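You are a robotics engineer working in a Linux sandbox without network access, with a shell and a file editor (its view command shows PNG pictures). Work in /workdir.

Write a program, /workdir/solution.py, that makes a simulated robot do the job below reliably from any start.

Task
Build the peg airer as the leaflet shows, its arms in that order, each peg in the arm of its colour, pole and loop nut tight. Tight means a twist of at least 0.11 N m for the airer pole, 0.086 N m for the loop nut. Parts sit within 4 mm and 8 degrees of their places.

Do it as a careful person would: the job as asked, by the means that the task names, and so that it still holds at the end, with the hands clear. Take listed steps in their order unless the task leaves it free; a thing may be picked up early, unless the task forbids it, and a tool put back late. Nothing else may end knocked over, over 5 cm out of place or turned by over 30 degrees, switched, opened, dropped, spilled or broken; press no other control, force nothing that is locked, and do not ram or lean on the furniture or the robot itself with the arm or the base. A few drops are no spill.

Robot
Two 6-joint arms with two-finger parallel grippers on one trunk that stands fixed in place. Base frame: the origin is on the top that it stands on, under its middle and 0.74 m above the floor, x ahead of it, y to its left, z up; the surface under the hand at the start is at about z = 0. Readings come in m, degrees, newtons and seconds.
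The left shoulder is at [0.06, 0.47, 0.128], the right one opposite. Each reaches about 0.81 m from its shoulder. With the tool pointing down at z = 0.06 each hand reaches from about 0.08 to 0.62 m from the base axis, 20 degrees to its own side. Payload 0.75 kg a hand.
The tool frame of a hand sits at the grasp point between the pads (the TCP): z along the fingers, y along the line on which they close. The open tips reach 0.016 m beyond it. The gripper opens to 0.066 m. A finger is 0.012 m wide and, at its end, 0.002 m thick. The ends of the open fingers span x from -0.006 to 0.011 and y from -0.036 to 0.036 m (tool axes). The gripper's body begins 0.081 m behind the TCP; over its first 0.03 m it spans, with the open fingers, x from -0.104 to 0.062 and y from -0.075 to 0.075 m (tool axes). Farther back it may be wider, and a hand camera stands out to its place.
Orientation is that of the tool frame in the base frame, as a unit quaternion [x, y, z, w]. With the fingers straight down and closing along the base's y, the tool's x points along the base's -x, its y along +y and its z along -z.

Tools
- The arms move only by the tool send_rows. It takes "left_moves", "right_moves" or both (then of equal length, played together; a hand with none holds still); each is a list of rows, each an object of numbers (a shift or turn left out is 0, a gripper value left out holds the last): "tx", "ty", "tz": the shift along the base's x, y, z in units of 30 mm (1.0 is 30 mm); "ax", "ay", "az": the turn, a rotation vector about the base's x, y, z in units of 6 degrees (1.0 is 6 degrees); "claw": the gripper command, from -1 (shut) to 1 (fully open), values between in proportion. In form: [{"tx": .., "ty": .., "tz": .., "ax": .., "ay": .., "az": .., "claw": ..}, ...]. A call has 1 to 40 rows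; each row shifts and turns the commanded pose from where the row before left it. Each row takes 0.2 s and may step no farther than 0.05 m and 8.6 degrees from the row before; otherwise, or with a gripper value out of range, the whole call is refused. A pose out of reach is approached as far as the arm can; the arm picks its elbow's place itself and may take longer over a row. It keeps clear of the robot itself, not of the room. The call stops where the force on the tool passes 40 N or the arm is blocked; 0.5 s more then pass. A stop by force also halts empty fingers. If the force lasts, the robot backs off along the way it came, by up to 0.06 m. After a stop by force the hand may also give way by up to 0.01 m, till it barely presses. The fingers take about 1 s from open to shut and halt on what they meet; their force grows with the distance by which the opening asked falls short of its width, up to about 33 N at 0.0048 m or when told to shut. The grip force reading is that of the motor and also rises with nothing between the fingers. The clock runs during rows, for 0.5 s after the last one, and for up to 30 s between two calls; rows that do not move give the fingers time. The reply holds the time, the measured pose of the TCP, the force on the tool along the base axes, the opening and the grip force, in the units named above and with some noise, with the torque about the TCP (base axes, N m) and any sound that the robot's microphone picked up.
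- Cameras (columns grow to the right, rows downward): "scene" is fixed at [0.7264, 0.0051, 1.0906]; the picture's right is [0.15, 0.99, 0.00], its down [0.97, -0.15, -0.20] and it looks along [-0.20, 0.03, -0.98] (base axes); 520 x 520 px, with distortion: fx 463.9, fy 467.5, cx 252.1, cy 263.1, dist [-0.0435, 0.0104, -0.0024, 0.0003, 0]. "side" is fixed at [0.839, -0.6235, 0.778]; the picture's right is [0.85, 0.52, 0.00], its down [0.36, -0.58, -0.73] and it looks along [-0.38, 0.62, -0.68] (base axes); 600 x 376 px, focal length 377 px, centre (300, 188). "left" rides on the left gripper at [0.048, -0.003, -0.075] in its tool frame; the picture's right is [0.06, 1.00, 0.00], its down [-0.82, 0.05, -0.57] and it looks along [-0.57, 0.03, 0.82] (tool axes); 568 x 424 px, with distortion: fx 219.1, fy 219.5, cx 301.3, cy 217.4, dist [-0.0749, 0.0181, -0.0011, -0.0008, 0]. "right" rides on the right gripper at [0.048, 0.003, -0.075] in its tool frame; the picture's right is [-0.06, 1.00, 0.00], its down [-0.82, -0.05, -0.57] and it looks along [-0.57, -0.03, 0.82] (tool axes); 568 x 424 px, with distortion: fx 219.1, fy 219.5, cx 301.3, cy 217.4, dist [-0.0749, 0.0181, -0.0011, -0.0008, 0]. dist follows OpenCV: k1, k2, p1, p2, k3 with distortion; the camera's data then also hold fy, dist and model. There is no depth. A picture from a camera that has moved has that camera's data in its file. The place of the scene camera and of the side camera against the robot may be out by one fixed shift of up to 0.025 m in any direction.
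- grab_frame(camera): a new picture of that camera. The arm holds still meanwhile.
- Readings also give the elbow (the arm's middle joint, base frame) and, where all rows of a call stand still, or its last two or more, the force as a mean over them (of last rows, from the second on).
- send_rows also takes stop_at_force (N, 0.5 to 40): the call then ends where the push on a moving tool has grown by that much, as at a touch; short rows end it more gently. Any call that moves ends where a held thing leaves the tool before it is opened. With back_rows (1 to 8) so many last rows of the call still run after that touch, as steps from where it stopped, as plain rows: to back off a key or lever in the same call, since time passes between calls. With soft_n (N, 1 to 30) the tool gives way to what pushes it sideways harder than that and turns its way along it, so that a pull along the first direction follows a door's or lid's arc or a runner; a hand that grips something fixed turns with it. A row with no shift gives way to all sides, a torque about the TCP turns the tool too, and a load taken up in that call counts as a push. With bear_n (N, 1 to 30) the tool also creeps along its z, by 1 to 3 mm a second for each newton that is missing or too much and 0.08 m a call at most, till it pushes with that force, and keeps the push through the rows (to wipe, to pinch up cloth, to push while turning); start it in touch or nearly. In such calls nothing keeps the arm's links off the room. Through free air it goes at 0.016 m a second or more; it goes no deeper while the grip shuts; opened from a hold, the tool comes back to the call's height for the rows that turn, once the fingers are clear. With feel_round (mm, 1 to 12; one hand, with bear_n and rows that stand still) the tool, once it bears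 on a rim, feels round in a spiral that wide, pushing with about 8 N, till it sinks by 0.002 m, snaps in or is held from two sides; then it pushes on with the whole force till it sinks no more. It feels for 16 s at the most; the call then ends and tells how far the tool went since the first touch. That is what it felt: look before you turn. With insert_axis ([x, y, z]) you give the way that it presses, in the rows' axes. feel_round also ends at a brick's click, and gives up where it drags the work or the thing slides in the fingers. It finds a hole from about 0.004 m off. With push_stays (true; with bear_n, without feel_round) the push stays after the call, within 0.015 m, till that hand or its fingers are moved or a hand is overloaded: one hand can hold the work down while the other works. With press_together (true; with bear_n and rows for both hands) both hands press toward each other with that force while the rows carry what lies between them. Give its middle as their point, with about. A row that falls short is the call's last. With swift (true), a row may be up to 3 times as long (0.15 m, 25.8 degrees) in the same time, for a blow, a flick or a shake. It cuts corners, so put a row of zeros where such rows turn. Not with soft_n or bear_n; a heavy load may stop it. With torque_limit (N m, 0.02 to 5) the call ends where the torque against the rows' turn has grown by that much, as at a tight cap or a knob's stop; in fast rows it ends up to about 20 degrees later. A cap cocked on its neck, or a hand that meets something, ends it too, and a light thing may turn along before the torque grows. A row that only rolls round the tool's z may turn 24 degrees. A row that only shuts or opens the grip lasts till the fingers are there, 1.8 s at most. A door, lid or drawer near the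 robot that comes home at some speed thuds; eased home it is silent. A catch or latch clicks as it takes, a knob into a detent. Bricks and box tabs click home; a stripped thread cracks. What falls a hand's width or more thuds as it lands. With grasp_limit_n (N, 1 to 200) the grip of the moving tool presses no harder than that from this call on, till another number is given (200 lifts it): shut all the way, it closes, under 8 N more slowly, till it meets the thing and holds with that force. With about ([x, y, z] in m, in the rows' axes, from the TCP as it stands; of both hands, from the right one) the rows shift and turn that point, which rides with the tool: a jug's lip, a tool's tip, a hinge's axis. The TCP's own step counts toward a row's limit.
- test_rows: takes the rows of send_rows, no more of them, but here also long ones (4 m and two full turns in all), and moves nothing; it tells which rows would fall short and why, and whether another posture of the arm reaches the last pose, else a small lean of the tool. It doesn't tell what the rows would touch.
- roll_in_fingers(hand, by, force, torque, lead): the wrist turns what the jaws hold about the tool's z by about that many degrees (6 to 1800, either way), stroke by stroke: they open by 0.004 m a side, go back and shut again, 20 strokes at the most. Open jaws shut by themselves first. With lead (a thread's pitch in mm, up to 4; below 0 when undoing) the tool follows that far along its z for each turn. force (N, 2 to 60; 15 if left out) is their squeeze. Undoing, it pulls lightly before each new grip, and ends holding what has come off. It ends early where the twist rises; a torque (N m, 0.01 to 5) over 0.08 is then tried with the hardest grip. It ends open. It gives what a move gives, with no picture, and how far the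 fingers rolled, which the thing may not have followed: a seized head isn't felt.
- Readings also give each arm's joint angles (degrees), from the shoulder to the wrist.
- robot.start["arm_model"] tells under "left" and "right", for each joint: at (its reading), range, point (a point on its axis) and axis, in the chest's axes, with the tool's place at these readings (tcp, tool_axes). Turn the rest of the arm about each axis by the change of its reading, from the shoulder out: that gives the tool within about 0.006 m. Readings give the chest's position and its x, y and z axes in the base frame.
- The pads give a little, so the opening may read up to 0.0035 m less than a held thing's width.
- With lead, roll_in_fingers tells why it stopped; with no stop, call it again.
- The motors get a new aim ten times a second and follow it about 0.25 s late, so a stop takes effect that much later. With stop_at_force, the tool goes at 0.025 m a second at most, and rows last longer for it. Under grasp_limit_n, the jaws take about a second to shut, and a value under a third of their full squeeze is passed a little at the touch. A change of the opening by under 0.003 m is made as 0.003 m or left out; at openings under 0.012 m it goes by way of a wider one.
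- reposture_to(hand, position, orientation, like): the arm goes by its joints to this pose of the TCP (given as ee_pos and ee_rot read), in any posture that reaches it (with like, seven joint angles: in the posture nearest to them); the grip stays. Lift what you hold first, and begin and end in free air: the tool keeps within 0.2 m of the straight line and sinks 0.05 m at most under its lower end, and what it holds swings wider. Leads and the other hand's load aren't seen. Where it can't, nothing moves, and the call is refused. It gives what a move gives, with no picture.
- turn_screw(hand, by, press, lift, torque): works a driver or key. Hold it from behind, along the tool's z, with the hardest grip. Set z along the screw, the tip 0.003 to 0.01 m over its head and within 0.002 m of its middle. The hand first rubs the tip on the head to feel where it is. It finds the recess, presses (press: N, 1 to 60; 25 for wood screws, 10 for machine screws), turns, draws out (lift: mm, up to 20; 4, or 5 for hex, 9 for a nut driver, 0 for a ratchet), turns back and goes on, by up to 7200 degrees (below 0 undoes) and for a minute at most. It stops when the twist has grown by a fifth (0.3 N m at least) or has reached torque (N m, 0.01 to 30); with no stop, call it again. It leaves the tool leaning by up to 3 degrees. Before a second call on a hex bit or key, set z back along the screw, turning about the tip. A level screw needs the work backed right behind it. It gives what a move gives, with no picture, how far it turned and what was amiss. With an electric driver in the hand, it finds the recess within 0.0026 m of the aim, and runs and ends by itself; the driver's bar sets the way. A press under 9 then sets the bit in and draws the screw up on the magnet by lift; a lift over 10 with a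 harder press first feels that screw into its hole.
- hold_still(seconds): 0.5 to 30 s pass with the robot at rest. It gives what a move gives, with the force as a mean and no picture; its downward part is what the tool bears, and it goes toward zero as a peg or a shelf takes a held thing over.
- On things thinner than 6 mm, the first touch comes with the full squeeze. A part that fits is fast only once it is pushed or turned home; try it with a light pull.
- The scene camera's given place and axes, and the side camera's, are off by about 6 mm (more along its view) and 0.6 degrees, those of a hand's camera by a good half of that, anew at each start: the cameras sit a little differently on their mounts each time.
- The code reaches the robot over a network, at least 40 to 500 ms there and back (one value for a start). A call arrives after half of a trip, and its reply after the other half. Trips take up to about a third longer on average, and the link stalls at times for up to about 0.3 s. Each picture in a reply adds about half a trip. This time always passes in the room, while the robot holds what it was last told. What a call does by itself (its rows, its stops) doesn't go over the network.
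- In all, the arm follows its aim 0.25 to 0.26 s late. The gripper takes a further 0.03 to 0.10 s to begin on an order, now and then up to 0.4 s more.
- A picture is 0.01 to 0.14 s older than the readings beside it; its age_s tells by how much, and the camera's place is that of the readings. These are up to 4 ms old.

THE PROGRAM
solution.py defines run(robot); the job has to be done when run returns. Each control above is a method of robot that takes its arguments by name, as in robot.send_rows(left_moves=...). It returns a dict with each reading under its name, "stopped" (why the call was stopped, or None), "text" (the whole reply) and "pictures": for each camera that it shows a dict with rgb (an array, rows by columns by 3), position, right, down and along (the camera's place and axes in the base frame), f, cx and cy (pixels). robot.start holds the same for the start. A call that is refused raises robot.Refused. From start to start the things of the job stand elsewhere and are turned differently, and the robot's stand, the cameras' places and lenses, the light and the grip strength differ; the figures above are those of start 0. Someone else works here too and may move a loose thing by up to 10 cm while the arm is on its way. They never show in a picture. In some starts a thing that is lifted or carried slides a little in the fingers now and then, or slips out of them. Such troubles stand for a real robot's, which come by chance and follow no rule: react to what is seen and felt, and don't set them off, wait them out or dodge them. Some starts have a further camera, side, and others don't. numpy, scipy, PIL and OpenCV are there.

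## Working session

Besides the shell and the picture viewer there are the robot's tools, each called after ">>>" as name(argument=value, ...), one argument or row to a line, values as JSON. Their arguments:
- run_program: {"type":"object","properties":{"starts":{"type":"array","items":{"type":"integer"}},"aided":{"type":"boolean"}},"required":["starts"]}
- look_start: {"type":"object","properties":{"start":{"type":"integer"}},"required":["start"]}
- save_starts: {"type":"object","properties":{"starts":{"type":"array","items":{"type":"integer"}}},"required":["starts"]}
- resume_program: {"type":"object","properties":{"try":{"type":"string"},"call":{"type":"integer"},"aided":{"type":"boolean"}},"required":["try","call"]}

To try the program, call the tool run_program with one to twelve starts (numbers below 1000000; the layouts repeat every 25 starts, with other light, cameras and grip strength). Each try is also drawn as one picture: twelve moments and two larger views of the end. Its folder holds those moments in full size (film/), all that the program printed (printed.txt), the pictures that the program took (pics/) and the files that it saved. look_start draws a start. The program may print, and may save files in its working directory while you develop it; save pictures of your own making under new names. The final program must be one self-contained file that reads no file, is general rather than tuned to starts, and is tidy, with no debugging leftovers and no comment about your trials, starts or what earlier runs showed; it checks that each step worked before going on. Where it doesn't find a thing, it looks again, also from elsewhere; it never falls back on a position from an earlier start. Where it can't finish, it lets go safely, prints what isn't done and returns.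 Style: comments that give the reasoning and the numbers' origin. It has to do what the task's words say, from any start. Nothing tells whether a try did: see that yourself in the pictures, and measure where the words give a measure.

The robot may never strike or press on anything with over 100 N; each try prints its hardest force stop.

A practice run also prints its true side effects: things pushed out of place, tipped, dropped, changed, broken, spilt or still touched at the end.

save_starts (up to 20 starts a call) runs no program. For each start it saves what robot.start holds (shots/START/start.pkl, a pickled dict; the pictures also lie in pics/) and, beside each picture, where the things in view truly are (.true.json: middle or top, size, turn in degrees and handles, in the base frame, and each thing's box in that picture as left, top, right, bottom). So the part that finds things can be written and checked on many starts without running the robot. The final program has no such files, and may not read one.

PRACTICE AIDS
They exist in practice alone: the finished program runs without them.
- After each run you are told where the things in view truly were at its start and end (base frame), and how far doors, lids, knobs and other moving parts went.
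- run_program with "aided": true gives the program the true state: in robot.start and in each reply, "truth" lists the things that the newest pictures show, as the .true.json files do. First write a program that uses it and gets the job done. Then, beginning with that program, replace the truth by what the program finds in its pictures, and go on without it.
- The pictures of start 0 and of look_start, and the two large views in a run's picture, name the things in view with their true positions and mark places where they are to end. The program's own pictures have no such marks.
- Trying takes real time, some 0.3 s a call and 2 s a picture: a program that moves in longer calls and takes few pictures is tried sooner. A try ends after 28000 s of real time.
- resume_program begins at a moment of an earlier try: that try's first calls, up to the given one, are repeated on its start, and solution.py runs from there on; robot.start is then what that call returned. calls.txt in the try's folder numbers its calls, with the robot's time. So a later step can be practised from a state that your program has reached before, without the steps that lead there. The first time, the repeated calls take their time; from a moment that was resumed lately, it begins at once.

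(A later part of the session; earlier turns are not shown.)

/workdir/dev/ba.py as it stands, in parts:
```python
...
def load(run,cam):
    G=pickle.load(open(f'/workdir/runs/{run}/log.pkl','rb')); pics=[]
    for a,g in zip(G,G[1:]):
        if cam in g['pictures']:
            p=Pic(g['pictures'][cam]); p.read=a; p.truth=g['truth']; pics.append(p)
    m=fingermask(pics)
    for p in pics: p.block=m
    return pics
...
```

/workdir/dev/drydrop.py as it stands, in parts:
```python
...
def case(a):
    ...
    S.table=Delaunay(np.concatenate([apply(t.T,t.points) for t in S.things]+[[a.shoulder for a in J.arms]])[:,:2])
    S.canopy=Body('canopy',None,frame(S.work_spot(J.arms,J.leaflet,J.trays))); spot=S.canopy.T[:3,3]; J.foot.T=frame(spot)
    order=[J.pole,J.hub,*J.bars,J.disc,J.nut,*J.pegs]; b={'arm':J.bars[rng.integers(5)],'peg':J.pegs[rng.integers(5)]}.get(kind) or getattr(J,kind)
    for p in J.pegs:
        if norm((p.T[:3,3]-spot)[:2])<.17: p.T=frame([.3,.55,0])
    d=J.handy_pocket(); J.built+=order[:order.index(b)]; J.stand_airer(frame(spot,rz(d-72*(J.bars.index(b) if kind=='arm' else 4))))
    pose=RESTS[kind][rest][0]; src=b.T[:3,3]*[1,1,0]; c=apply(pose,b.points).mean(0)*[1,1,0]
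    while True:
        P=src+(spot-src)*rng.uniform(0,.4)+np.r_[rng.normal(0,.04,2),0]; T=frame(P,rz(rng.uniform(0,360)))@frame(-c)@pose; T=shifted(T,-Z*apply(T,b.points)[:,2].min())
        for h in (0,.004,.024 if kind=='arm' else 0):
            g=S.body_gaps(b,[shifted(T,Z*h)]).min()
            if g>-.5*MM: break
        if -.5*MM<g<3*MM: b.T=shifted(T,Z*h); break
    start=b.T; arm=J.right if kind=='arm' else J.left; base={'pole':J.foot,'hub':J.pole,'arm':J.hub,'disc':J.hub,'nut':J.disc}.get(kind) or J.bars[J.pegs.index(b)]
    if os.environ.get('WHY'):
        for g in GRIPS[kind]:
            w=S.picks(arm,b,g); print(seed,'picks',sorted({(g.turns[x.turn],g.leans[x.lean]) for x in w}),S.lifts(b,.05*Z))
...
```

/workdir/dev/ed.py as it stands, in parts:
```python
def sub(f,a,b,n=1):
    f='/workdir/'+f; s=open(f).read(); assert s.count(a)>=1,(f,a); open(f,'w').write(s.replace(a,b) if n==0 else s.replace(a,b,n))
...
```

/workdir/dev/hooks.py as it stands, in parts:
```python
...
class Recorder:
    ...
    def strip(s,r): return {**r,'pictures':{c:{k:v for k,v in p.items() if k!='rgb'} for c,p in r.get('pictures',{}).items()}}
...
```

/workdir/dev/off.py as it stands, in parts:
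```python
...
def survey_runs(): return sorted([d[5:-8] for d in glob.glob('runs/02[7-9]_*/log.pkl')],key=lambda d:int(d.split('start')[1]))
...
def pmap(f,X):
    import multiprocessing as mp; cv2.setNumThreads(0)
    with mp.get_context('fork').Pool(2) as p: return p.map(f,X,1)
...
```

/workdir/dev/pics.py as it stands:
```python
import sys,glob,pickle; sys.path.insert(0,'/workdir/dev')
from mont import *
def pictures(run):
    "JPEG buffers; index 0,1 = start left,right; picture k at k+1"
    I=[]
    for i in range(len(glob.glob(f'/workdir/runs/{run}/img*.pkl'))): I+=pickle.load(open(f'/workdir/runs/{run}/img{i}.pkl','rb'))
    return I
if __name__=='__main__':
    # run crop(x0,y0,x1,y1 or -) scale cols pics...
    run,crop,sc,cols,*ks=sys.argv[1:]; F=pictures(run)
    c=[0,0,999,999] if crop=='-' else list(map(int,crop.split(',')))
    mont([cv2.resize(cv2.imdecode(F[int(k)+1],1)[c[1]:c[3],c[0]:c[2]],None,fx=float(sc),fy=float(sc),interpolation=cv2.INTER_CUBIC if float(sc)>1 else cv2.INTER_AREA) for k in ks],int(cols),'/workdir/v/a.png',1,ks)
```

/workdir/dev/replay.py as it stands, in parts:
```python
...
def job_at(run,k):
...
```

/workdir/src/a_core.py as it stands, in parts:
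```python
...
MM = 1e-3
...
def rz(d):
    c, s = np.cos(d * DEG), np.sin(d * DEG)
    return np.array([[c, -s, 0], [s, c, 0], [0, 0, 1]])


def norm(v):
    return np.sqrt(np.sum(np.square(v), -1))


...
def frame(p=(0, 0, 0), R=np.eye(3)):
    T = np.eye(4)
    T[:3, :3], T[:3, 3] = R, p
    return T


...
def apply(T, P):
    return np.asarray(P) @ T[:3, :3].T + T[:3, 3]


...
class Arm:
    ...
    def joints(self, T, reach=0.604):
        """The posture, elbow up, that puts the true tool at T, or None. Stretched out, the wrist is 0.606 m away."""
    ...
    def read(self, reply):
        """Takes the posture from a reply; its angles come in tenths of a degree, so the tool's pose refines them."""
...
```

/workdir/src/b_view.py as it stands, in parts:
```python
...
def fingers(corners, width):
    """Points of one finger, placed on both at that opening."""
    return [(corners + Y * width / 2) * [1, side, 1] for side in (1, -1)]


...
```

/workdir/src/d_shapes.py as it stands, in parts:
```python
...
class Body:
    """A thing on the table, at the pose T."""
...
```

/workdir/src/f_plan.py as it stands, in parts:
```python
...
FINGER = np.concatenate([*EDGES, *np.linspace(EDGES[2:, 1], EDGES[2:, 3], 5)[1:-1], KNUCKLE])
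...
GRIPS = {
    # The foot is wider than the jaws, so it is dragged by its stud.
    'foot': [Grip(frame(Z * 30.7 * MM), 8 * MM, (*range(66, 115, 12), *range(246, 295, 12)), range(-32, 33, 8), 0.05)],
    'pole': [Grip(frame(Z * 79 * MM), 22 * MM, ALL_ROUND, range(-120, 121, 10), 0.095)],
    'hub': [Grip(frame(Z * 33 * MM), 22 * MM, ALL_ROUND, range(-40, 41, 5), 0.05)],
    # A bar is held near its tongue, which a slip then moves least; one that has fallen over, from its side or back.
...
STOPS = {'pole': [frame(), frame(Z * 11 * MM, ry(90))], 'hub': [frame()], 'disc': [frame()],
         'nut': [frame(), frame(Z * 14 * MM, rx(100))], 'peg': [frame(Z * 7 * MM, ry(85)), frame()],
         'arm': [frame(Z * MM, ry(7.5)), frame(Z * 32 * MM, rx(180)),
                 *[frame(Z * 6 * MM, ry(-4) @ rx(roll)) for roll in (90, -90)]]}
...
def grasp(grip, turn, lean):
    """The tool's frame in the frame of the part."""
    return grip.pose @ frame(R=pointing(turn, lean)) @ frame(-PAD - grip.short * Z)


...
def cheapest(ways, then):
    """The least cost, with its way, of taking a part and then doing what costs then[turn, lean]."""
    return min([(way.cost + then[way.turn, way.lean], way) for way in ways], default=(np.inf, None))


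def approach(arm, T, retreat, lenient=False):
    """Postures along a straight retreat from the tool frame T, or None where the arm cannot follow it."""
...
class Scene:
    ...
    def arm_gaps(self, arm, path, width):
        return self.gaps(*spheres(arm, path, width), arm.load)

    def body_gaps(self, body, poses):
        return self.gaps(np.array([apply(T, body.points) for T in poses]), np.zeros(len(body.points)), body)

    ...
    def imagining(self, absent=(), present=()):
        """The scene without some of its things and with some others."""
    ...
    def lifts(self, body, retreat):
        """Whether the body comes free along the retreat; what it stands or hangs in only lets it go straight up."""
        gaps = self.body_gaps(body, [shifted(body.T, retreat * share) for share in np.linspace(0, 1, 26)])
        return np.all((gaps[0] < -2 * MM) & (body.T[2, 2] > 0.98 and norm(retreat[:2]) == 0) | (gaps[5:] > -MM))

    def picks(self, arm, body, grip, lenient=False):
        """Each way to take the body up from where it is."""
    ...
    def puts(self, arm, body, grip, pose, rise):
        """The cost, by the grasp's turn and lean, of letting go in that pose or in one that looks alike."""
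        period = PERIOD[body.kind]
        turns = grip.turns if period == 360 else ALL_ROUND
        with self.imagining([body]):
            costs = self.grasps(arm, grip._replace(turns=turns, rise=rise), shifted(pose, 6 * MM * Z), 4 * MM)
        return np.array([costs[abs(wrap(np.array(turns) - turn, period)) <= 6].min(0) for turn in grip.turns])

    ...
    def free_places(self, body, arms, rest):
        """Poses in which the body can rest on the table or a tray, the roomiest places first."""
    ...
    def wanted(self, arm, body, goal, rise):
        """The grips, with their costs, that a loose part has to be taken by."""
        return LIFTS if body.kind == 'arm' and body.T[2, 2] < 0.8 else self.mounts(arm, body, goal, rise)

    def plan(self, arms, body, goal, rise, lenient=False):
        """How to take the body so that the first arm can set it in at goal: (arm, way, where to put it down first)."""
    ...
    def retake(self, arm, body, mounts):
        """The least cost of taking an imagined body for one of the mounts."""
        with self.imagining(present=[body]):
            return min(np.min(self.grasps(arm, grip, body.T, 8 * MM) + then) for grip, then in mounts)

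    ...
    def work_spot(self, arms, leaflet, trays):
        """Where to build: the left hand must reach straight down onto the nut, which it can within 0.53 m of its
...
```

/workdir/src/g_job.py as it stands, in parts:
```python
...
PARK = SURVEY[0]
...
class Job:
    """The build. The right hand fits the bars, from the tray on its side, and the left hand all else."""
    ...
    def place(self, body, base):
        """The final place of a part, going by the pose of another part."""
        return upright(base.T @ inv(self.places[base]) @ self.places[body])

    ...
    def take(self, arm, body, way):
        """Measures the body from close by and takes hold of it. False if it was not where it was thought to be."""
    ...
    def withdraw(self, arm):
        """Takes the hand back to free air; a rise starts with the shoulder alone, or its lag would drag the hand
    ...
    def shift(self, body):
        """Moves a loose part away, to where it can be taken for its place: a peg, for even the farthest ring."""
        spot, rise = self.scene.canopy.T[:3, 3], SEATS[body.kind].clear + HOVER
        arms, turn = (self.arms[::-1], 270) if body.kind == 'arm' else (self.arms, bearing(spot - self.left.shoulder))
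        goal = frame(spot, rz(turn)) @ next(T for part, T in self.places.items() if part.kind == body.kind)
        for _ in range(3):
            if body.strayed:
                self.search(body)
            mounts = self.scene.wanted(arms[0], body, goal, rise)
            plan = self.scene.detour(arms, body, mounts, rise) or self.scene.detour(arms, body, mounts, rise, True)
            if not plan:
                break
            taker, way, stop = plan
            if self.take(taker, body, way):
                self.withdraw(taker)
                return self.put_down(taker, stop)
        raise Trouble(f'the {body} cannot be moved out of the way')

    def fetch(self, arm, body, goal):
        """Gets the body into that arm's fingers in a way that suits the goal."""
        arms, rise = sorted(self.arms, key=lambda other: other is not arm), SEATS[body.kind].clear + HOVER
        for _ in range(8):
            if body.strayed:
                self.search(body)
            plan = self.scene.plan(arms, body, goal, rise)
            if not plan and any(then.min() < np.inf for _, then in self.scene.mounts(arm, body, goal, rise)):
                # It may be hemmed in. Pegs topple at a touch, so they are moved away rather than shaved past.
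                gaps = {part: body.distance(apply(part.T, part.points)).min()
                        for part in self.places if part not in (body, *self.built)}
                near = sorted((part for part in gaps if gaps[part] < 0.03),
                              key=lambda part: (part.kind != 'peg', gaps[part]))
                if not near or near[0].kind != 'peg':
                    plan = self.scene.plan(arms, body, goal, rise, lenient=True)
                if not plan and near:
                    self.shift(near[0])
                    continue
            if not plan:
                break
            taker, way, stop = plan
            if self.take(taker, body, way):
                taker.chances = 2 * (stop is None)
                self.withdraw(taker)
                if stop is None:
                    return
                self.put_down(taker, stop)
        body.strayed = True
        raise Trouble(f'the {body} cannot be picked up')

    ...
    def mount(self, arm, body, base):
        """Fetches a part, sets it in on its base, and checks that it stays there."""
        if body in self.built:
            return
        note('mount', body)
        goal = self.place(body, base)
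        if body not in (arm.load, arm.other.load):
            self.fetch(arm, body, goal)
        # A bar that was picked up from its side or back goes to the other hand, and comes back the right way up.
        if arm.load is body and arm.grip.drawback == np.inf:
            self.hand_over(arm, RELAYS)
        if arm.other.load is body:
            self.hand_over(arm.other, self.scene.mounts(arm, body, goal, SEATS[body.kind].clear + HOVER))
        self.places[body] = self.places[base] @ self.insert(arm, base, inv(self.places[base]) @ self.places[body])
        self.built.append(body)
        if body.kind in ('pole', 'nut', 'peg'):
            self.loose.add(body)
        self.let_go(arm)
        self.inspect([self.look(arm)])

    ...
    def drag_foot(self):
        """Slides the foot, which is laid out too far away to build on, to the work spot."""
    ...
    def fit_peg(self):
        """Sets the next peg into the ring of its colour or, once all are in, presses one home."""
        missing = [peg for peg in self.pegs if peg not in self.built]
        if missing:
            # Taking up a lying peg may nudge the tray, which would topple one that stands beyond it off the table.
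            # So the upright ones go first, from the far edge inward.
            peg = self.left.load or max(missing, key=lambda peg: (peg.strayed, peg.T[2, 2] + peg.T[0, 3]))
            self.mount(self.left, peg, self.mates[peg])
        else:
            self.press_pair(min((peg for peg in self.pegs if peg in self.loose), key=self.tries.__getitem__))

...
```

```bash
cd /workdir && cat src/a_core.py
```

```text
"""Builds the peg airer: pole, hub, five arms in the leaflet's order, clamp disc, loop nut, and a peg in each arm.

The parts fit with about half a millimetre to spare, while the arms' readings are several millimetres and degrees
off. So the hand cameras first survey the table, which calibrates each arm, shows the leaflet and locates everything.
From then on each part is measured again from close by before it is taken, measured in the fingers together with the
place it goes to, felt into that place, and looked at once more. A step that fails is planned anew from what is seen.

Lengths are in metres and angles in degrees, unless said otherwise. A frame T is a 4 x 4 matrix, and a posture q holds
an arm's six joint angles. The airer's arms are called bars here, to tell them from the robot's.
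"""
import collections
import contextlib
import functools
import itertools
import operator

import cv2
import numpy as np
from scipy.spatial import Delaunay, KDTree
from scipy.spatial.transform import Rotation

MM = 1e-3
DEG = np.pi / 180
X, Y, Z = np.eye(3)
first = operator.itemgetter(0)


# ---------------------------------------------------------------- frames

def rx(d):
    c, s = np.cos(d * DEG), np.sin(d * DEG)
    return np.array([[1, 0, 0], [0, c, -s], [0, s, c]])


def ry(d):
    c, s = np.cos(d * DEG), np.sin(d * DEG)
    return np.array([[c, 0, s], [0, 1, 0], [-s, 0, c]])


def rz(d):
    c, s = np.cos(d * DEG), np.sin(d * DEG)
    return np.array([[c, -s, 0], [s, c, 0], [0, 0, 1]])


def norm(v):
    return np.sqrt(np.sum(np.square(v), -1))


def unit(v):
    """Vectors scaled to length 1, along the last axis."""
    return v / np.maximum(norm(v), 1e-12)[..., None]


def wrap(d, period=360):
    """The angle brought to within half a period of zero."""
    return (d + period / 2) % period - period / 2


def bearing(v):
    """The direction of a vector as seen from above."""
    return np.arctan2(v[1], v[0]) / DEG


def frame(p=(0, 0, 0), R=np.eye(3)):
    T = np.eye(4)
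    T[:3, :3], T[:3, 3] = R, p
    return T


def inv(T):
    return frame(-T[:3, :3].T @ T[:3, 3], T[:3, :3].T)


def apply(T, P):
    return np.asarray(P) @ T[:3, :3].T + T[:3, 3]


def twist(x):
    """The frame of a shift x[:3] and a rotation vector x[3:]."""
    return frame(x[:3], cv2.Rodrigues(np.array(x[3:], float))[0])


def untwist(T):
    return np.r_[T[:3, 3], Rotation.from_matrix(T[:3, :3]).as_rotvec()]


def shifted(T, d):
    return frame(d) @ T


def between(A, B, t):
    """The frame a share t of the way from A to B."""
    turn = Rotation.from_matrix(B[:3, :3] @ A[:3, :3].T).as_rotvec()
    return frame(A[:3, 3] + (B[:3, 3] - A[:3, 3]) * t, cv2.Rodrigues(turn * t)[0] @ A[:3, :3])


def apart(A, B):
    """Distance (m) and angle (degrees) between two frames."""
    d = untwist(inv(A) @ B)
    return norm(d[:3]), norm(d[3:]) / DEG


def swings(pivot, turn, angles):
    """The moves that turn things about an axis of the pivot frame (turn: rx, ry or rz) by each of the angles."""
    return [pivot @ frame(R=turn(angle)) @ inv(pivot) for angle in angles]


def pointing(heading, lean=0, roll=0):
    """Tool axes with the fingers down, their tips swung out by lean toward heading, the camera underneath."""
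    return rz(heading) @ ry(180 - lean) @ rz(roll)


# ---------------------------------------------------------------- the arms

# Links and joint ranges, as in the robot's arm model; the elbow sits 60 mm off the upper arm's line.
UPPER_ARM, FOREARM, HAND = np.array([0.05955, 0, 0.3]), 0.3, 0.1997
LOWEST = np.array([-175, -104, 2, -175, -105, -175.])
HIGHEST = np.array([175, 70, 178, 175, 126, 175.])
# How far each joint stops short of its aim through friction (degrees), and how much torque it gives per degree beyond
# that (N m); both are measured by comparing aims with readings.
PLAY = np.array([0.15, 1.3, 0.3, 0.12, 0.35, 0.33])
STIFFNESS = np.array([3.5, 3.8, 4.5, 1.6, 2.8, 1.6])
# Degrees per row at which the soft joints still follow without swinging.
PACE = np.array([4.5, 4.5, 6, 11, 11, 11])
JOINT = np.eye(6)
OPEN = 0.066


class Trouble(Exception):
    """A step cannot be done, or did not work."""


def burden(q):
    """The factor on each joint's play and sag: the shoulder's grow with the moment of the arm's weight.

    The upper arm has 1.8 times the forearm's share in that moment, and its line lies 11 degrees off the joint's zero.
    """
    moment = 1.8 * np.sin((q[1] + 11) * DEG) + np.sin((q[1] + q[2]) * DEG)
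    return np.array([1, (abs(moment) + 0.5) / 2.8, 1, 1, 1, 1])


class Arm:
    """One arm: its kinematics, its calibration, what it holds, and moves that allow for its soft joints.

    Moves are planned in joint angles, where friction and sag are simple, and only then turned into rows.
    """

    def __init__(self, robot, name, reply):
        self.robot, self.name = robot, name
        self.sign = -1 if name == 'left' else 1
        self.shoulder = np.array([0.06, -0.47 * self.sign, 0.128])
        self.other = None
        self.cal = np.zeros(17)             # see CAL_SPREAD
        self.mount = None                   # the camera's frame on the tool, as its pictures give it
        self.load = self.grip = None        # the body in the fingers, and by which of its grips
        self.source = None                  # where the pads were when they took it
        self.gripped = self.held = None     # its frame in the tool's: as it was taken, and as last seen
        self.chances = 0                    # tries left at setting it in with this hold
        self.retreat = None                 # the shift that takes the hand back to free air
        self.sag = np.array([0, 1.5, 0, 0, 0.3, 0])     # degrees by which weight bends each joint; learnt on the way
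        self.way = np.zeros(6)              # which way each joint last turned, from -1 to 1
        self.read(reply)
        self.aim = self.q                   # the posture that is commanded

    def chain(self, q):
        """The uncalibrated tool frame in a posture, with a point on each joint's axis and those axes."""
        R0 = rz(q[0])
        R1 = R0 @ ry(q[1])
        R2 = R1 @ ry(q[2])
        R3 = R2 @ rz(q[3])
        R = R3 @ ry(q[4]) @ rz(q[5])
        elbow = self.shoulder + R1 @ UPPER_ARM
        wrist = elbow + R2[:, 2] * FOREARM
        pivots = np.array([self.shoulder, self.shoulder, elbow, wrist, wrist, wrist])
        axes = np.array([Z, R1[:, 1], R2[:, 1], R3[:, 2], R3[:, 1], R[:, 2]])
        return frame(wrist + R[:, 2] * HAND, R), pivots, axes

    def nominal(self, q):
        return self.chain(q)[0]

    def stand(self, cal):
        """How the arm's base is truly shifted and tilted."""
        return frame(self.shoulder) @ twist(np.r_[cal[:5], 0]) @ frame(-self.shoulder)

    def tool(self, q=None, cal=None):
        """The true tool frame, by default in the present posture."""
        q, cal = self.q if q is None else q, self.cal if cal is None else cal
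        return self.stand(cal) @ self.nominal(q + cal[5:11] / DEG)

    def camera(self, q, cal=None):
        cal = self.cal if cal is None else cal
        return self.tool(q, cal) @ self.mount @ twist(cal[11:])

    def joints(self, T, reach=0.604):
        """The posture, elbow up, that puts the true tool at T, or None. Stretched out, the wrist is 0.606 m away."""
        T = inv(self.stand(self.cal)) @ T
        w = T[:3, 3] - T[:3, 2] * HAND - self.shoulder
        if not 0.22 < norm(w) < reach:
            return None
        upper, crook = norm(UPPER_ARM), np.arctan2(UPPER_ARM[0], UPPER_ARM[2])
        bend = np.arccos((w @ w - upper ** 2 - FOREARM ** 2) / (2 * upper * FOREARM))
        lift = np.arctan2(norm(w[:2]), w[2]) - np.arctan2(FOREARM * np.sin(bend), upper + FOREARM * np.cos(bend))
        M = (rz(bearing(w)) @ ry((lift + bend) / DEG)).T @ T[:3, :3]
        q = np.array([bearing(w), (lift - crook) / DEG, (bend + crook) / DEG, bearing(M[:2, 2]),
                      np.arccos(min(M[2, 2], 1)) / DEG, bearing(M[2, :2] * [-1, 1])])
        both = np.array([q, q - self.cal[5:11] / DEG])
        return both[1] if np.all((both > LOWEST + 3) & (both < HIGHEST - 3)) else None

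    def raised(self, T, height):
        """The tool frame T raised by that height, and leant as far as it takes to stay well within reach."""
        across = np.cross(unit((T[:3, 3] - self.shoulder) * [1, 1, 0]), Z)
        for lean in range(0, 60, 2):
            above = frame(T[:3, 3] + height * Z, cv2.Rodrigues(across * lean * DEG)[0] @ T[:3, :3])
            if norm(apply(above, -HAND * Z) - self.shoulder) < 0.59:
                break
        return above

    def read(self, reply):
        """Takes the posture from a reply; its angles come in tenths of a degree, so the tool's pose refines them."""
        self.reply = reply
        s = self.sign
        # The third of the seven angles is fixed, and the left arm's rolls count the other way round.
        q = np.array(reply[self.name + '_joint angles'])[[0, 1, 3, 4, 5, 6]] * [s, 1, 1, s, 1, s]
        T, pivots, axes = self.chain(q)
        turn = Rotation.from_quat(reply[self.name + '_ee_rot']) * Rotation.from_matrix(T[:3, :3].T)
        # Least squares, each reading weighed by its rounding: 0.1 mm, 0.001 rad and 0.03 degrees.
        miss = np.r_[(reply[self.name + '_ee_pos'] - T[:3, 3]) / 1e-4, turn.as_rotvec() / 1e-3, np.zeros(6)]
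        J = np.r_[np.cross(axes, T[:3, 3] - pivots).T * DEG / 1e-4, axes.T * DEG / 1e-3, np.eye(6) / 0.03]
        self.q = q + np.linalg.lstsq(J, miss, rcond=None)[0]
        self.width = reply[self.name + '_gripper_width']

    def send(self, rows):
        """Plays rows, 40 to a call, and raises Trouble where the arm is stopped or its load slips."""
        for i in range(0, len(rows), 40):
            try:
                self.read(self.robot.send_rows(**{self.name + '_moves': rows[i:i + 40]}))
                text = self.reply['text']
                stopped = self.reply['stopped'] or 'now the measured' in text or 'out of reach' in text
            except self.robot.Refused:
                stopped = True
            if stopped:
                note('STOP', self.reply['stopped'], self.reply['text'].split('clock')[0])
                # A stop resets what is commanded, for both arms.
                for arm in self, self.other:
                    arm.read(self.reply)
                    arm.anchor()
            if self.has_slipped():
                body, self.load = self.load, None
                if self.jaws(0) > 3 * MM:
                    self.load = body
                    raise Trouble(f'the {body} slid down to a thinner part')
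                body.T, body.strayed = frame(self.tool()[:3, 3] * [1, 1, 0]), True
                raise Trouble(f'the {body} left the fingers')
            if stopped:
                raise Trouble(f'the {self.name} arm was stopped')

    def has_slipped(self):
        """Whether the fingers have closed further on the load than the pads' give explains."""
        return self.load and self.width < self.grip.width - 6 * MM

    def steer(self, aims, rest=0, most=8.4):
        """Commands these postures in turn, in rows just within the limits of 50 mm and 8.6 degrees, then rests."""
        rows = []
        for aim in aims:
            A, B = self.nominal(self.aim), self.nominal(aim)
            shift, turn = B[:3, 3] - A[:3, 3], Rotation.from_matrix(B[:3, :3] @ A[:3, :3].T).as_rotvec(degrees=True)
            n = int(max(norm(shift) / 0.048, norm(turn) / most)) + 1
            rows += [dict(zip(('tx', 'ty', 'tz', 'ax', 'ay', 'az'), (np.r_[shift / 0.03, turn / 6] / n).tolist()))] * n
            self.aim = aim
        self.send(rows + [{'tx': 0.0}] * rest)

    def roll(self, degrees, lowering=0):
        """Rolls the wrist, after a lowering. A pure roll may take 24 degrees a row; a long one goes by its middle."""
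        shares = [0] * bool(np.any(lowering)) + [0.5] * bool(abs(degrees) > 90) + [1]
        self.steer([self.aim + lowering + JOINT[5] * degrees * share for share in shares], most=23.9)

    def aims(self, path):
        """What to command so that the joints truly follow the path: ahead by their play, and up by their sag."""
        if any(q is None for q in path):
            raise Trouble(f'the {self.name} arm does not reach')
        aims, before = [], self.q
        for q in path:
            self.way = np.clip(self.way + (q - before) / 0.1, -1, 1)
            aims.append(q + (self.way * PLAY - self.sag) * burden(q))
            before = q
        return aims

    def follow(self, path):
        """Moves along a path of postures, and puts most of the error at its end down to sag."""
        self.steer(self.aims(path), 2)
        self.sag += 0.7 * np.clip(self.q - path[-1], -1.5, 1.5) * burden(self.q)

    def anchor(self):
        """Makes the commanded pose known by setting it outright, where the arm is; rows only ever add to it."""
        self.aim = self.q - self.sag * burden(self.q)
        T = self.nominal(self.aim)
        try:
            self.read(self.robot.reposture_to(hand=self.name, position=T[:3, 3].tolist(),
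                                              orientation=Rotation.from_matrix(T[:3, :3]).as_quat().tolist(),
                                              like=list(self.reply[self.name + '_joint angles'])))
        except self.robot.Refused:
            self.aim = self.q
        self.way = np.zeros(6)

    def travel(self, path):
        """Moves through free air along a path of postures, easing in and out so that nothing swings."""
        rows = np.r_[0, np.cumsum(np.max(abs(np.diff(path, axis=0)) / PACE, 1))]
        n = int(1.5 * rows[-1]) + 2
        t = np.arange(1, n + 1) / n
        eased = rows[-1] * (t - 0.7 * np.sin(2 * np.pi * t) / (2 * np.pi))
        self.follow(np.transpose([np.interp(eased, rows, angles) for angles in np.transpose(path)]))
        if max(abs(self.q - path[-1])) > 12:
            self.anchor()
            raise Trouble(f'the {self.name} arm did not get there')

    def line(self, T, step=0.012):
        """Moves the tool straight to T, at 60 mm a second."""
        here = self.tool()
        distance, angle = apart(here, T)
        n = int(max(distance / step, angle / 5)) + 1
        path = [self.joints(between(here, T, k / n)) for k in range(1, n + 1)]
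        if any(q is None for q in path) or abs(np.diff([self.q] + path, axis=0)).max() > 25:
            note('  line', self.q, *path)
            raise Trouble(f'the {self.name} arm cannot follow a line')
        self.follow(path)

    def joint_step(self, shift, turn=(0, 0, 0)):
        """The change of posture that gives a small shift and turn (radians) of the tool."""
        T, pivots, axes = self.chain(self.q)
        return np.linalg.solve(np.r_[np.cross(axes, T[:3, 3] - pivots).T, axes.T] * DEG, np.r_[shift, turn])

    def lowering(self, depth, way=None):
        """The change of aim that lowers the tool by the shoulder alone, first taking up most of that joint's play.

        The shoulder sticks over about 20 mm of height, the other joints over 1 to 3 mm. So fine moves set the height
        with it and then leave it alone. With way 0 its aim is left in the middle of the play, so that it doesn't press.
        """
        step = depth / norm(self.tool()[:2, 3] - self.shoulder[:2]) / DEG
        way = np.sign(step) if way is None else way
        slack = (way - self.way[1]) * PLAY * burden(self.q) * 0.85
        self.way[1] = way
        return JOINT[1] * (slack + step)

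    def sink(self, depth):
        self.steer([self.aim + self.lowering(depth)], 1)

    def settle(self, point, place, across=1.1 * MM, height=2 * MM):
        """Nudges a point of the tool to a place, till the readings show it there; the limits widen if that drags on."""
        idle = np.zeros(3)
        for k in range(12):
            here = apply(self.tool(), point)
            miss, patience = place - here, max(1, k / 3)
            if abs(miss[2]) > height * np.sqrt(patience):
                step = 0.7 * miss * Z
                self.sink(-step[2])
            elif norm(miss[:2]) > across * patience:
                step = 0.7 * miss * [1, 1, 0]
                self.steer([self.aim + self.joint_step(step)], 1)
            else:
                break
            # Nudges that come to nothing add up to a push; more than the shoulder's play means an obstacle.
            idle += step - (apply(self.tool(), point) - here)
            if norm(idle) > 0.025:
                raise Trouble(f'the {self.name} hand is held up')
        note('  settle', k, (apply(self.tool(), point) - place) / MM)

    def seat(self, point, place, rim, floor, press=7 * MM, widest=7 * MM, beyond=10 * MM):
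        """Lowers a point of the tool by feel, to at most that far beyond a place; tells whether it came to rest.

        The point is at height rim where the parts first meet, and at floor where they sit. The force readings are too
        rough for this, so touch is told by the point lagging behind its aim by press, at about 1 N a millimetre. If
        that happens above the floor, the hand circles ever wider, up to widest, till the part drops in.
        """
        here = apply(self.tool(), point)
        place, bottom = np.array(place[:2]), place[2] - beyond
        wanted = here[2]
        radius, phase, offset = 0, 0, np.zeros(3)
        per_metre = JOINT[1] / norm(here[:2] - self.shoulder[:2]) / DEG
        slack = self.lowering(0.1 * MM)
        for _ in range(90):
            inside = here[2] < rim - 4 * MM
            stalled = here[2] - wanted > press
            if here[2] < bottom or stalled and (here[2] < floor + 2.5 * MM or radius > widest):
                break
            if inside:
                # Once the parts engage, they know better than the camera where the axis is.
                place += 0.3 * (here[:2] - place)
            aim = self.aim + slack + self.joint_step(np.r_[place - here[:2], 0] * (0.25 if stalled else 0.5))
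            slack = 0
            if stalled:
                # The spiral grows by about 0.8 mm a turn, less than the 1 mm of play that it looks for.
                radius = max(radius + 0.25 * MM, 1.5 * MM)
                aims = []
                for _ in range(2):
                    phase += 55
                    aim = aim + self.joint_step(rz(phase) @ X * radius - offset)
                    offset = rz(phase) @ X * radius
                    aims.append(aim)
            else:
                aim, radius, offset = aim - self.joint_step(offset), 0, np.zeros(3)
                # Long steps while nothing can be in the way, short ones near the rim and the floor.
                room = min(wanted, here[2]) - (floor if inside else rim)
                if room > 14 * MM and here[2] - wanted < 3 * MM:
                    wanted -= 6 * MM
                    aims = [aim + self.joint_step(-6 * MM * Z * k / 2) for k in (1, 2)]
                else:
                    wanted -= 2.5 * MM
                    aims = [aim + per_metre * 2.5 * MM]
            self.steer(aims)
            here = apply(self.tool(), point)
            wanted = min(wanted, here[2])
            trace(here[:2] - place, here[2] - rim, radius)
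        note('  seat', traced(), 'floor', (floor - rim) / MM)
        # Take the push off, lest the hand jump when it lets go.
        self.steer([self.aim - per_metre * (here[2] - wanted) - self.joint_step(offset)])
        return stalled

    def pressing(self, point):
        """A function that bears down with a given force on what the point touches, and returns the point's height."""
        aim, start = self.aim + self.lowering(0.1 * MM), apply(self.tool(), point)
        per_metre = JOINT[1] / norm(start[:2] - self.shoulder[:2]) / DEG

        def bear(force):
            _, pivots, axes = self.chain(self.q)
            here = apply(self.tool(), point)
            aim[:] += self.joint_step(0.5 * (start - here) * [1, 1, 0])
            # Each joint is aimed ahead by its share of the force, so the push is straight down. A small circle shakes
            # off the friction that would turn it aside; it is narrowed where a stretched arm would be too stiff, and
            # under a hard push, to which it may add 10 N.
            loaded = aim + per_metre * (start - here)[2] - np.cross(axes, here - pivots)[:, 2] * force / STIFFNESS
            shakes = [self.joint_step(offset) for offset in circle(6) * min(1.5, (32 - force) / 10) * MM]
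            self.steer([loaded + shake / max(1, max(abs(shake)) / 0.5) for shake in shakes] + [loaded])
            note('    bear', self.name, force, (apply(self.tool(), point) - start) / MM, self.reply[self.name + '_ft_force'])
            return apply(self.tool(), point)[2]
        return bear

    def jaws(self, width):
        self.send([{'claw': float(np.clip(2 * width / OPEN - 1, -1, 1))}])
        return self.width

    def pinch(self, body, width):
        """Shuts the fingers on a body of that width; the pads give by up to 3.5 mm, and a slanted body reads wider."""
        if not -5 * MM < self.jaws(0) - width < 4 * MM:
            raise Trouble(f'the fingers missed the {body}')
        note('  grip', body, self.width / MM)
```

```bash
cd /workdir && cat > /tmp/t70drop.py <<'EOF'
exec(open('/workdir/dev/dry.py').read())
def case(a):
    global J,note
    lay,seed=a; rng=np.random.default_rng(seed); run=[r for r in survey_runs() if int(r.split('start')[1])%25==lay][0]
    out=[]; note=lambda *a:out.append(' '.join(str(np.round(x,1 if np.size(x)==1 else 0)) if isinstance(x,(np.ndarray,float)) else str(x).strip() for x in a)) if a[0].strip() in ('plan','TROUBLE') else 0
    class R: start=pickle.load(open(f'runs/{run}/log.pkl','rb'))[0]
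    J=Job(R); t0=time.time(); S=J.scene
    for a,c in zip(J.arms,pickle.load(open(f'cache/{run}.pkl','rb'))[0]): a.cal=c; a.sag=np.zeros(6); a.q=a.aim=PARK.copy()
    W=pickle.load(open(f'cache/{run}.world','rb')); J.leaflet=Body(*W[0])
    S.things=[J.leaflet,J.foot,J.disc,J.hub,J.pole,J.nut,*J.trays,*J.bars,*J.pegs]
    for b in S.things: b.T=[w[2] for w in W if w[:2]==(b.kind,b.colour)][0]
    S.table=Delaunay(np.concatenate([apply(t.T,t.points) for t in S.things]+[[a.shoulder for a in J.arms]])[:,:2])
    S.canopy=Body('canopy',None,frame(S.work_spot(J.arms,J.leaflet,J.trays))); spot=S.canopy.T[:3,3]
    for p in J.pegs:
        if norm((p.T[:3,3]-spot)[:2])<.17: p.T=frame([.3,.55,0])
    p0=J.foot.T[:3,3].copy()
    if seed==0: J.foot.T=frame([.528,.005,0])
    else:
        while True:
            T=frame(p0+rz(rng.uniform(0,360))@X*rng.uniform(.04,.1))
            if S.body_gaps(J.foot,[T])[0,1:].min()>2*MM: J.foot.T=T; break
    p1=J.foot.T[:2,3].copy()
    try: J.drag_foot(); res='OK'
    except Exception as e: res='FAIL '+(str(e) if isinstance(e,Trouble) else traceback.format_exc()[-260:])
    return f"{lay} {seed} {(p0[:2]/MM).round()} {(p1/MM).round()} -> {(spot[:2]/MM).round()} t{time.time()-t0:.0f} {res} {out if len(out)!=1 or res!='OK' else ''}"
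print('\n'.join(pmap(case,[(19,0)]+[(i%25,i) for i in range(1,int(sys.argv[1]))])))
EOF
timeout 570 python3 /tmp/t70drop.py 76 > /tmp/t70.txt; grep -v "OK $" /tmp/t70.txt; wc -l /tmp/t70.txt
```

```text
19 0 [469.  24.] [528.   5.] -> [450. 113.] t2 OK ['plan right 4.0 32 282 [-47.  65.   0.]', 'plan left 3.0 -32 294 [-31.  43.   0.]']
9 34 [454.  30.] [546.  32.] -> [420.  83.] t2 OK ['plan right 6.8 32 246 [-76.  31.   0.]', 'plan left 2.6 16 114 [-50.  20.   0.]']
14 39 [480.  73.] [408.  72.] -> [408.  71.] t1 OK []
16 41 [490.  30.] [572.   6.] -> [390.  56.] t3 OK ['plan left 5.4 32 114 [-187.  -31.    0.]', 'plan left 2.6 16 246 [ 4. 82.  0.]']
20 45 [479. -79.] [ 415. -110.] -> [402.  65.] t3 OK ['plan right 2.7 24 294 [ -8. 105.   0.]', 'plan left 2.7 16 246 [-5. 70.  0.]']
6 56 [438. -41.] [431. -82.] -> [396.  62.] t3 OK ['plan right 2.8 24 294 [-21.  86.   0.]', 'plan left 2.6 16 258 [-14.  58.   0.]']
76 /tmp/t70.txt
```

```bash
cd /workdir && cat > /tmp/t71.py <<'EOF'
exec(open('/workdir/dev/replay.py').read())
note_fit=lambda *a:0; note=print
J,v=job_at('052_start639',95); S=J.scene
S.table=Delaunay(np.concatenate([apply(t.T,t.points) for t in S.things]+[[a.shoulder for a in J.arms]])[:,:2])
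S.canopy=Body('canopy',None,frame(J.foot.T[:3,3]))
J.left.other,J.right.other=J.right,J.left
print(J.nut.T.round(3))
goal=J.place(J.nut,J.disc)
for len_ in (False,True):
    p=S.plan(J.arms,J.nut,goal,0.024,len_); print(len_,p and (p[0].name,p[1][:5],p[2][:3,3]))
EOF
timeout 500 python3 /tmp/t71.py; cat /tmp/dry_all.txt
```

```text
[[-0.28  -0.201 -0.939  0.696]
 [-0.96   0.081  0.269 -0.147]
 [ 0.022  0.976 -0.216  0.015]
 [ 0.     0.     0.     1.   ]]
False None
True None
```

```bash
cd /workdir && cat > /tmp/t71.py <<'EOF'
exec(open('/workdir/dev/replay.py').read())
note_fit=lambda *a:0; note=print
J,v=job_at('052_start639',95); S=J.scene
S.table=Delaunay(np.concatenate([apply(t.T,t.points) for t in S.things]+[[a.shoulder for a in J.arms]])[:,:2])
S.canopy=Body('canopy',None,frame(J.foot.T[:3,3]))
J.left.other,J.right.other=J.right,J.left
print(J.left.load,J.right.load,[(str(t),round(g/MM)) for t,g in zip([0]+[t for t in S.things if t is not J.nut],S.body_gaps(J.nut,[J.nut.T])[0]) if g<.04])
for g in GRIPS['nut']:
  for len_ in (False,True):
    w=S.picks(J.right,J.nut,g,len_); print(len_,sorted({(g.turns[x.turn],g.leans[x.lean],round(x.cost,1)) for x in w}),S.lifts(J.nut,.05*Z))
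g=GRIPS['nut'][3]
for t in g.turns:
  for l in g.leans:
    T=J.nut.T@grasp(g,t,l); q=J.right.joints(T)
    if q is not None and T[2,2]<0: 
        z=apply(T,np.concatenate(fingers(FINGER[:4],.034)))[:,2].min()/MM
        if z>-4: print(t,l,q.round(),round(z,1),approach(J.right,T,.05*Z,True) is not None,approach(J.right,T,-.05*T[:3,2],True) is not None,(S.arm_gaps(J.right,[q],.034).min()/MM).round(1), S.arm_gaps(J.right,[q],.034).argmin())
EOF
timeout 500 python3 /tmp/t71.py; cat /tmp/dry_all.txt
```

```text
None None [('0', -1), ('grey arm tray', 26)]
False [] True
True [] True
False [] True
True [] True
False [] True
True [] True
False [(84, -48, np.float64(4.7)), (84, -48, np.float64(6.5))] True
True [(72, -72, np.float64(10.9)), (72, -64, np.float64(7.6)), (72, -56, np.float64(8.1)), (72, -48, np.float64(10.1)), (84, -56, np.float64(6.3)), (84, -56, np.float64(8.1)), (84, -48, np.float64(4.7)), (84, -48, np.float64(6.5)), (252, 64, np.float64(6.8)), (252, 64, np.float64(9.0)), (252, 72, np.float64(9.8))] True
60 -80 [25. 60. 38.  9. 46. 34.] -3.3 True True -3.3 0
60 -72 [27. 55. 50. -0. 32. 42.] -3.4 True True -3.4 0
60 -64 [ 29.  53.  58. -19.  22.  60.] -3.4 True True -3.4 0
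60 -56 [ 31.  52.  63. -51.  18.  93.] -3.3 True True -6.5 3
60 -48 [ 33.  53.  66. -83.  21. 125.] -3.0 True True -11.7 0
72 -72 [ 30.  63.  31. -13.  52.  49.] -0.4 True True -0.4 0
72 -64 [ 32.  58.  44. -26.  41.  62.] -0.4 True True -0.4 0
72 -56 [ 34.  56.  52. -44.  35.  79.] -0.3 True True -0.3 0
72 -48 [ 36.  56.  56. -64.  33.  99.] 0.0 True True -0.5 0
84 -56 [ 36.  65.  32. -42.  53.  67.] 3.3 True True 2.4 12
84 -48 [ 38.  63.  42. -56.  48.  81.] 3.6 True True 1.5 12
240 48 [ 34.  53.  66. -84.  22. -53.] -2.2 True True -44.9 0
240 56 [ 32.  52.  64. -54.  18. -84.] -2.6 True True -27.4 0
240 64 [  30.   52.   59.  -20.   21. -118.] -2.8 True True -9.5 0
240 72 [  28.   54.   52.   -1.   31. -137.] -3.0 True True -3.0 0
240 80 [  26.   59.   41.    9.   44. -146.] -2.9 True True -2.9 0
252 48 [ 36.  56.  57. -65.  33. -80.] 0.8 True True -40.4 0
252 56 [ 34.  56.  53. -45.  34. -99.] 0.4 True True -21.3 0
252 64 [  32.   58.   46.  -27.   40. -117.] 0.2 True True -1.8 0
252 72 [  30.   62.   35.  -14.   50. -130.] 0.1 True True 0.1 0
264 48 [ 38.  63.  43. -57.  48. -97.] 4.4 True True -35.2 0
264 56 [  37.   65.   35.  -43.   52. -111.] 4.0 True True -15.3 0
```

```bash
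cd /workdir && cat > /tmp/t71.py <<'EOF'
exec(open('/workdir/dev/replay.py').read())
note_fit=lambda *a:0; note=print
J,v=job_at('052_start639',95); S=J.scene
S.table=Delaunay(np.concatenate([apply(t.T,t.points) for t in S.things]+[[a.shoulder for a in J.arms]])[:,:2])
S.canopy=Body('canopy',None,frame(J.foot.T[:3,3]))
J.left.other,J.right.other=J.right,J.left
b=J.nut; goal=J.place(J.nut,J.disc); M=S.wanted(J.left,b,goal,.024); print(J.foot.T[:3,3],[(m.min(),sorted({g.leans[j] for i,j in np.argwhere(m<np.inf)})) for g,m in M])
g=GRIPS['nut'][3]; ways=S.picks(J.right,b,g,True)
with S.imagining([b],[S.canopy]):
  for r,rest in enumerate(STOPS['nut']):
    for stops in S.free_places(b,J.arms,rest):
        c=[cheapest(ways,S.puts(J.right,b,g,s,.04))[0] for s in stops]
        d=[S.retake(J.left,Body('nut','white',s),M) if x<np.inf else -1 for s,x in zip(stops,c)]
        print(r,(stops[0][:2,3]/MM).round(),np.round(c),np.round(d))
EOF
timeout 500 python3 /tmp/t71.py; cat /tmp/dry_all.txt
```

```text
[ 0.4096  0.0764 -0.0001] [(np.float64(1.8895672654737137), [-75, -70, -65, -60, -55, -50, -45, -40, -35, -30, -25, -20, -15, -10, -5, 0, 5, 10, 15, 20, 25, 30, 35, 40, 45, 50, 55, 60, 65, 70, 75, 80, 85]), (np.float64(4.889567265473714), [-40, -35, -30, -25, -20, -15, -10, -5, 0, 5, 10, 15, 20, 25, 30, 35, 40]), (np.float64(8.565083528863843), [-72, -64, -56, -48, 48, 56, 64, 72, 80])]
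0 [ 320. -140.] [inf inf inf inf inf inf inf inf inf inf inf inf] [-1 -1 -1 -1 -1 -1 -1 -1 -1 -1 -1 -1]
0 [ 280. -200.] [inf inf inf inf inf inf inf inf inf inf inf inf] [-1 -1 -1 -1 -1 -1 -1 -1 -1 -1 -1 -1]
0 [ 400. -200.] [inf inf inf inf inf inf inf inf inf inf inf inf] [-1 -1 -1 -1 -1 -1 -1 -1 -1 -1 -1 -1]
0 [ 520. -120.] [inf inf inf inf inf inf inf inf inf inf inf inf] [-1 -1 -1 -1 -1 -1 -1 -1 -1 -1 -1 -1]
0 [ 460. -200.] [inf inf inf inf inf inf inf inf inf inf inf inf] [-1 -1 -1 -1 -1 -1 -1 -1 -1 -1 -1 -1]
0 [ 280. -260.] [inf inf inf inf inf inf inf inf inf inf inf inf] [-1 -1 -1 -1 -1 -1 -1 -1 -1 -1 -1 -1]
0 [ 580. -100.] [inf inf inf inf inf inf inf inf inf inf inf inf] [-1 -1 -1 -1 -1 -1 -1 -1 -1 -1 -1 -1]
0 [ 520. -200.] [inf inf inf inf inf inf inf inf inf inf inf inf] [-1 -1 -1 -1 -1 -1 -1 -1 -1 -1 -1 -1]
1 [ 320. -118.] [ 6.  7.  8. 15. inf inf inf inf inf 12. 11.  8.] [inf inf inf inf -1. -1. -1. -1. -1. inf inf inf]
1 [ 280. -178.] [ 7.  6.  8.  7.  9. 10. 13. inf 10.  8. 10.  9.] [inf inf inf inf inf inf inf -1. inf inf inf inf]
1 [520. -98.] [ 7.  7. 10. inf inf inf inf inf inf 17. 11.  7.] [inf inf inf -1. -1. -1. -1. -1. -1. inf inf inf]
1 [ 280. -238.] [ 8.  6.  6.  9.  8.  8.  6.  8.  6.  6. 10. 10.] [inf inf inf inf inf inf inf inf inf inf inf inf]
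1 [580. -78.] [ 6.  9. 15. inf inf inf inf inf inf 14.  9.  6.] [inf inf inf -1. -1. -1. -1. -1. -1. inf inf inf]
1 [600. -18.] [ 9. inf inf inf inf inf inf inf inf inf inf  8.] [inf -1. -1. -1. -1. -1. -1. -1. -1. -1. -1. inf]
1 [ 280. -298.] [ 7.  6.  6.  9.  9.  8.  6.  6.  6.  9. inf 12.] [inf inf inf inf inf inf inf inf inf inf -1. inf]
1 [640.  42.] [inf inf inf inf inf inf inf inf inf inf inf inf] [-1 -1 -1 -1 -1 -1 -1 -1 -1 -1 -1 -1]
```

```bash
cd /workdir && cp -r src src_v14 && cat > /tmp/e2.py <<'EOF'
exec(open('/workdir/dev/ed.py').read())
sub(G,'''"""Gets the body into that arm's fingers in a way that suits the goal."""''','''"""Gets the body into that arm's fingers in a way that suits the goal, and returns the arm that has it."""''')
sub(G,'''            if not plan:
                break
            taker, way, stop = plan
            if self.take(taker, body, way):
                taker.chances = 2 * (stop is None)
                self.withdraw(taker)
                if stop is None:
                    return
''','''            if not plan:
                if arm is self.left and body.T[1, 3] < self.foot.T[1, 3]:
                    # It has rolled to where the airer is in the left arm's way.
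                    return self.fetch(self.right, body, goal)
                break
            taker, way, stop = plan
            if self.take(taker, body, way):
                taker.chances = 2 * (stop is None)
                self.withdraw(taker)
                if stop is None:
                    return arm
''')
sub(G,'''        if body not in (arm.load, arm.other.load):
            self.fetch(arm, body, goal)
''','''        if body not in (arm.load, arm.other.load):
            arm = self.fetch(arm, body, goal)
        elif body.kind != 'arm' and arm.other.load is body:
            arm = arm.other
''')
sub(G,'''            peg = self.left.load or max(missing, key=lambda peg: (peg.strayed, peg.T[2, 2] + peg.T[0, 3]))
            self.mount(self.left, peg, self.mates[peg])
''','''            peg = max(missing, key=lambda peg: (peg.strayed, peg.T[2, 2] + peg.T[0, 3]))
            peg = self.left.load or self.right.load or peg
            self.mount(self.left, peg, self.mates[peg])
''')
EOF
python3 /tmp/e2.py; sed -i 's/P=src+(spot-src)\*rng.uniform(0,.4)+np.r_\[rng.normal(0,.04,2),0\];/P=src+(spot-src)*rng.uniform(0,.4)+np.r_[rng.normal(0,.04,2),0]; P=spot+rz(rng.uniform(-180,180))@X*rng.uniform(.12,.35) if os.environ.get("FAR") else P;/' dev/drydrop.py; sleep 420; cat /tmp/dry_all.txt; ls -lt cache/*.dry | awk '{print $8}' | tr '\n' ' '
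```

```text
15:41 15:41 15:41 15:39 15:39 15:38 15:37 15:37 15:37 15:36 15:36 15:34 15:34 15:33 15:32 15:32 15:31 15:31 15:30 15:29 15:29 15:28 15:28 15:26 15:26 02:31 20:46 
```

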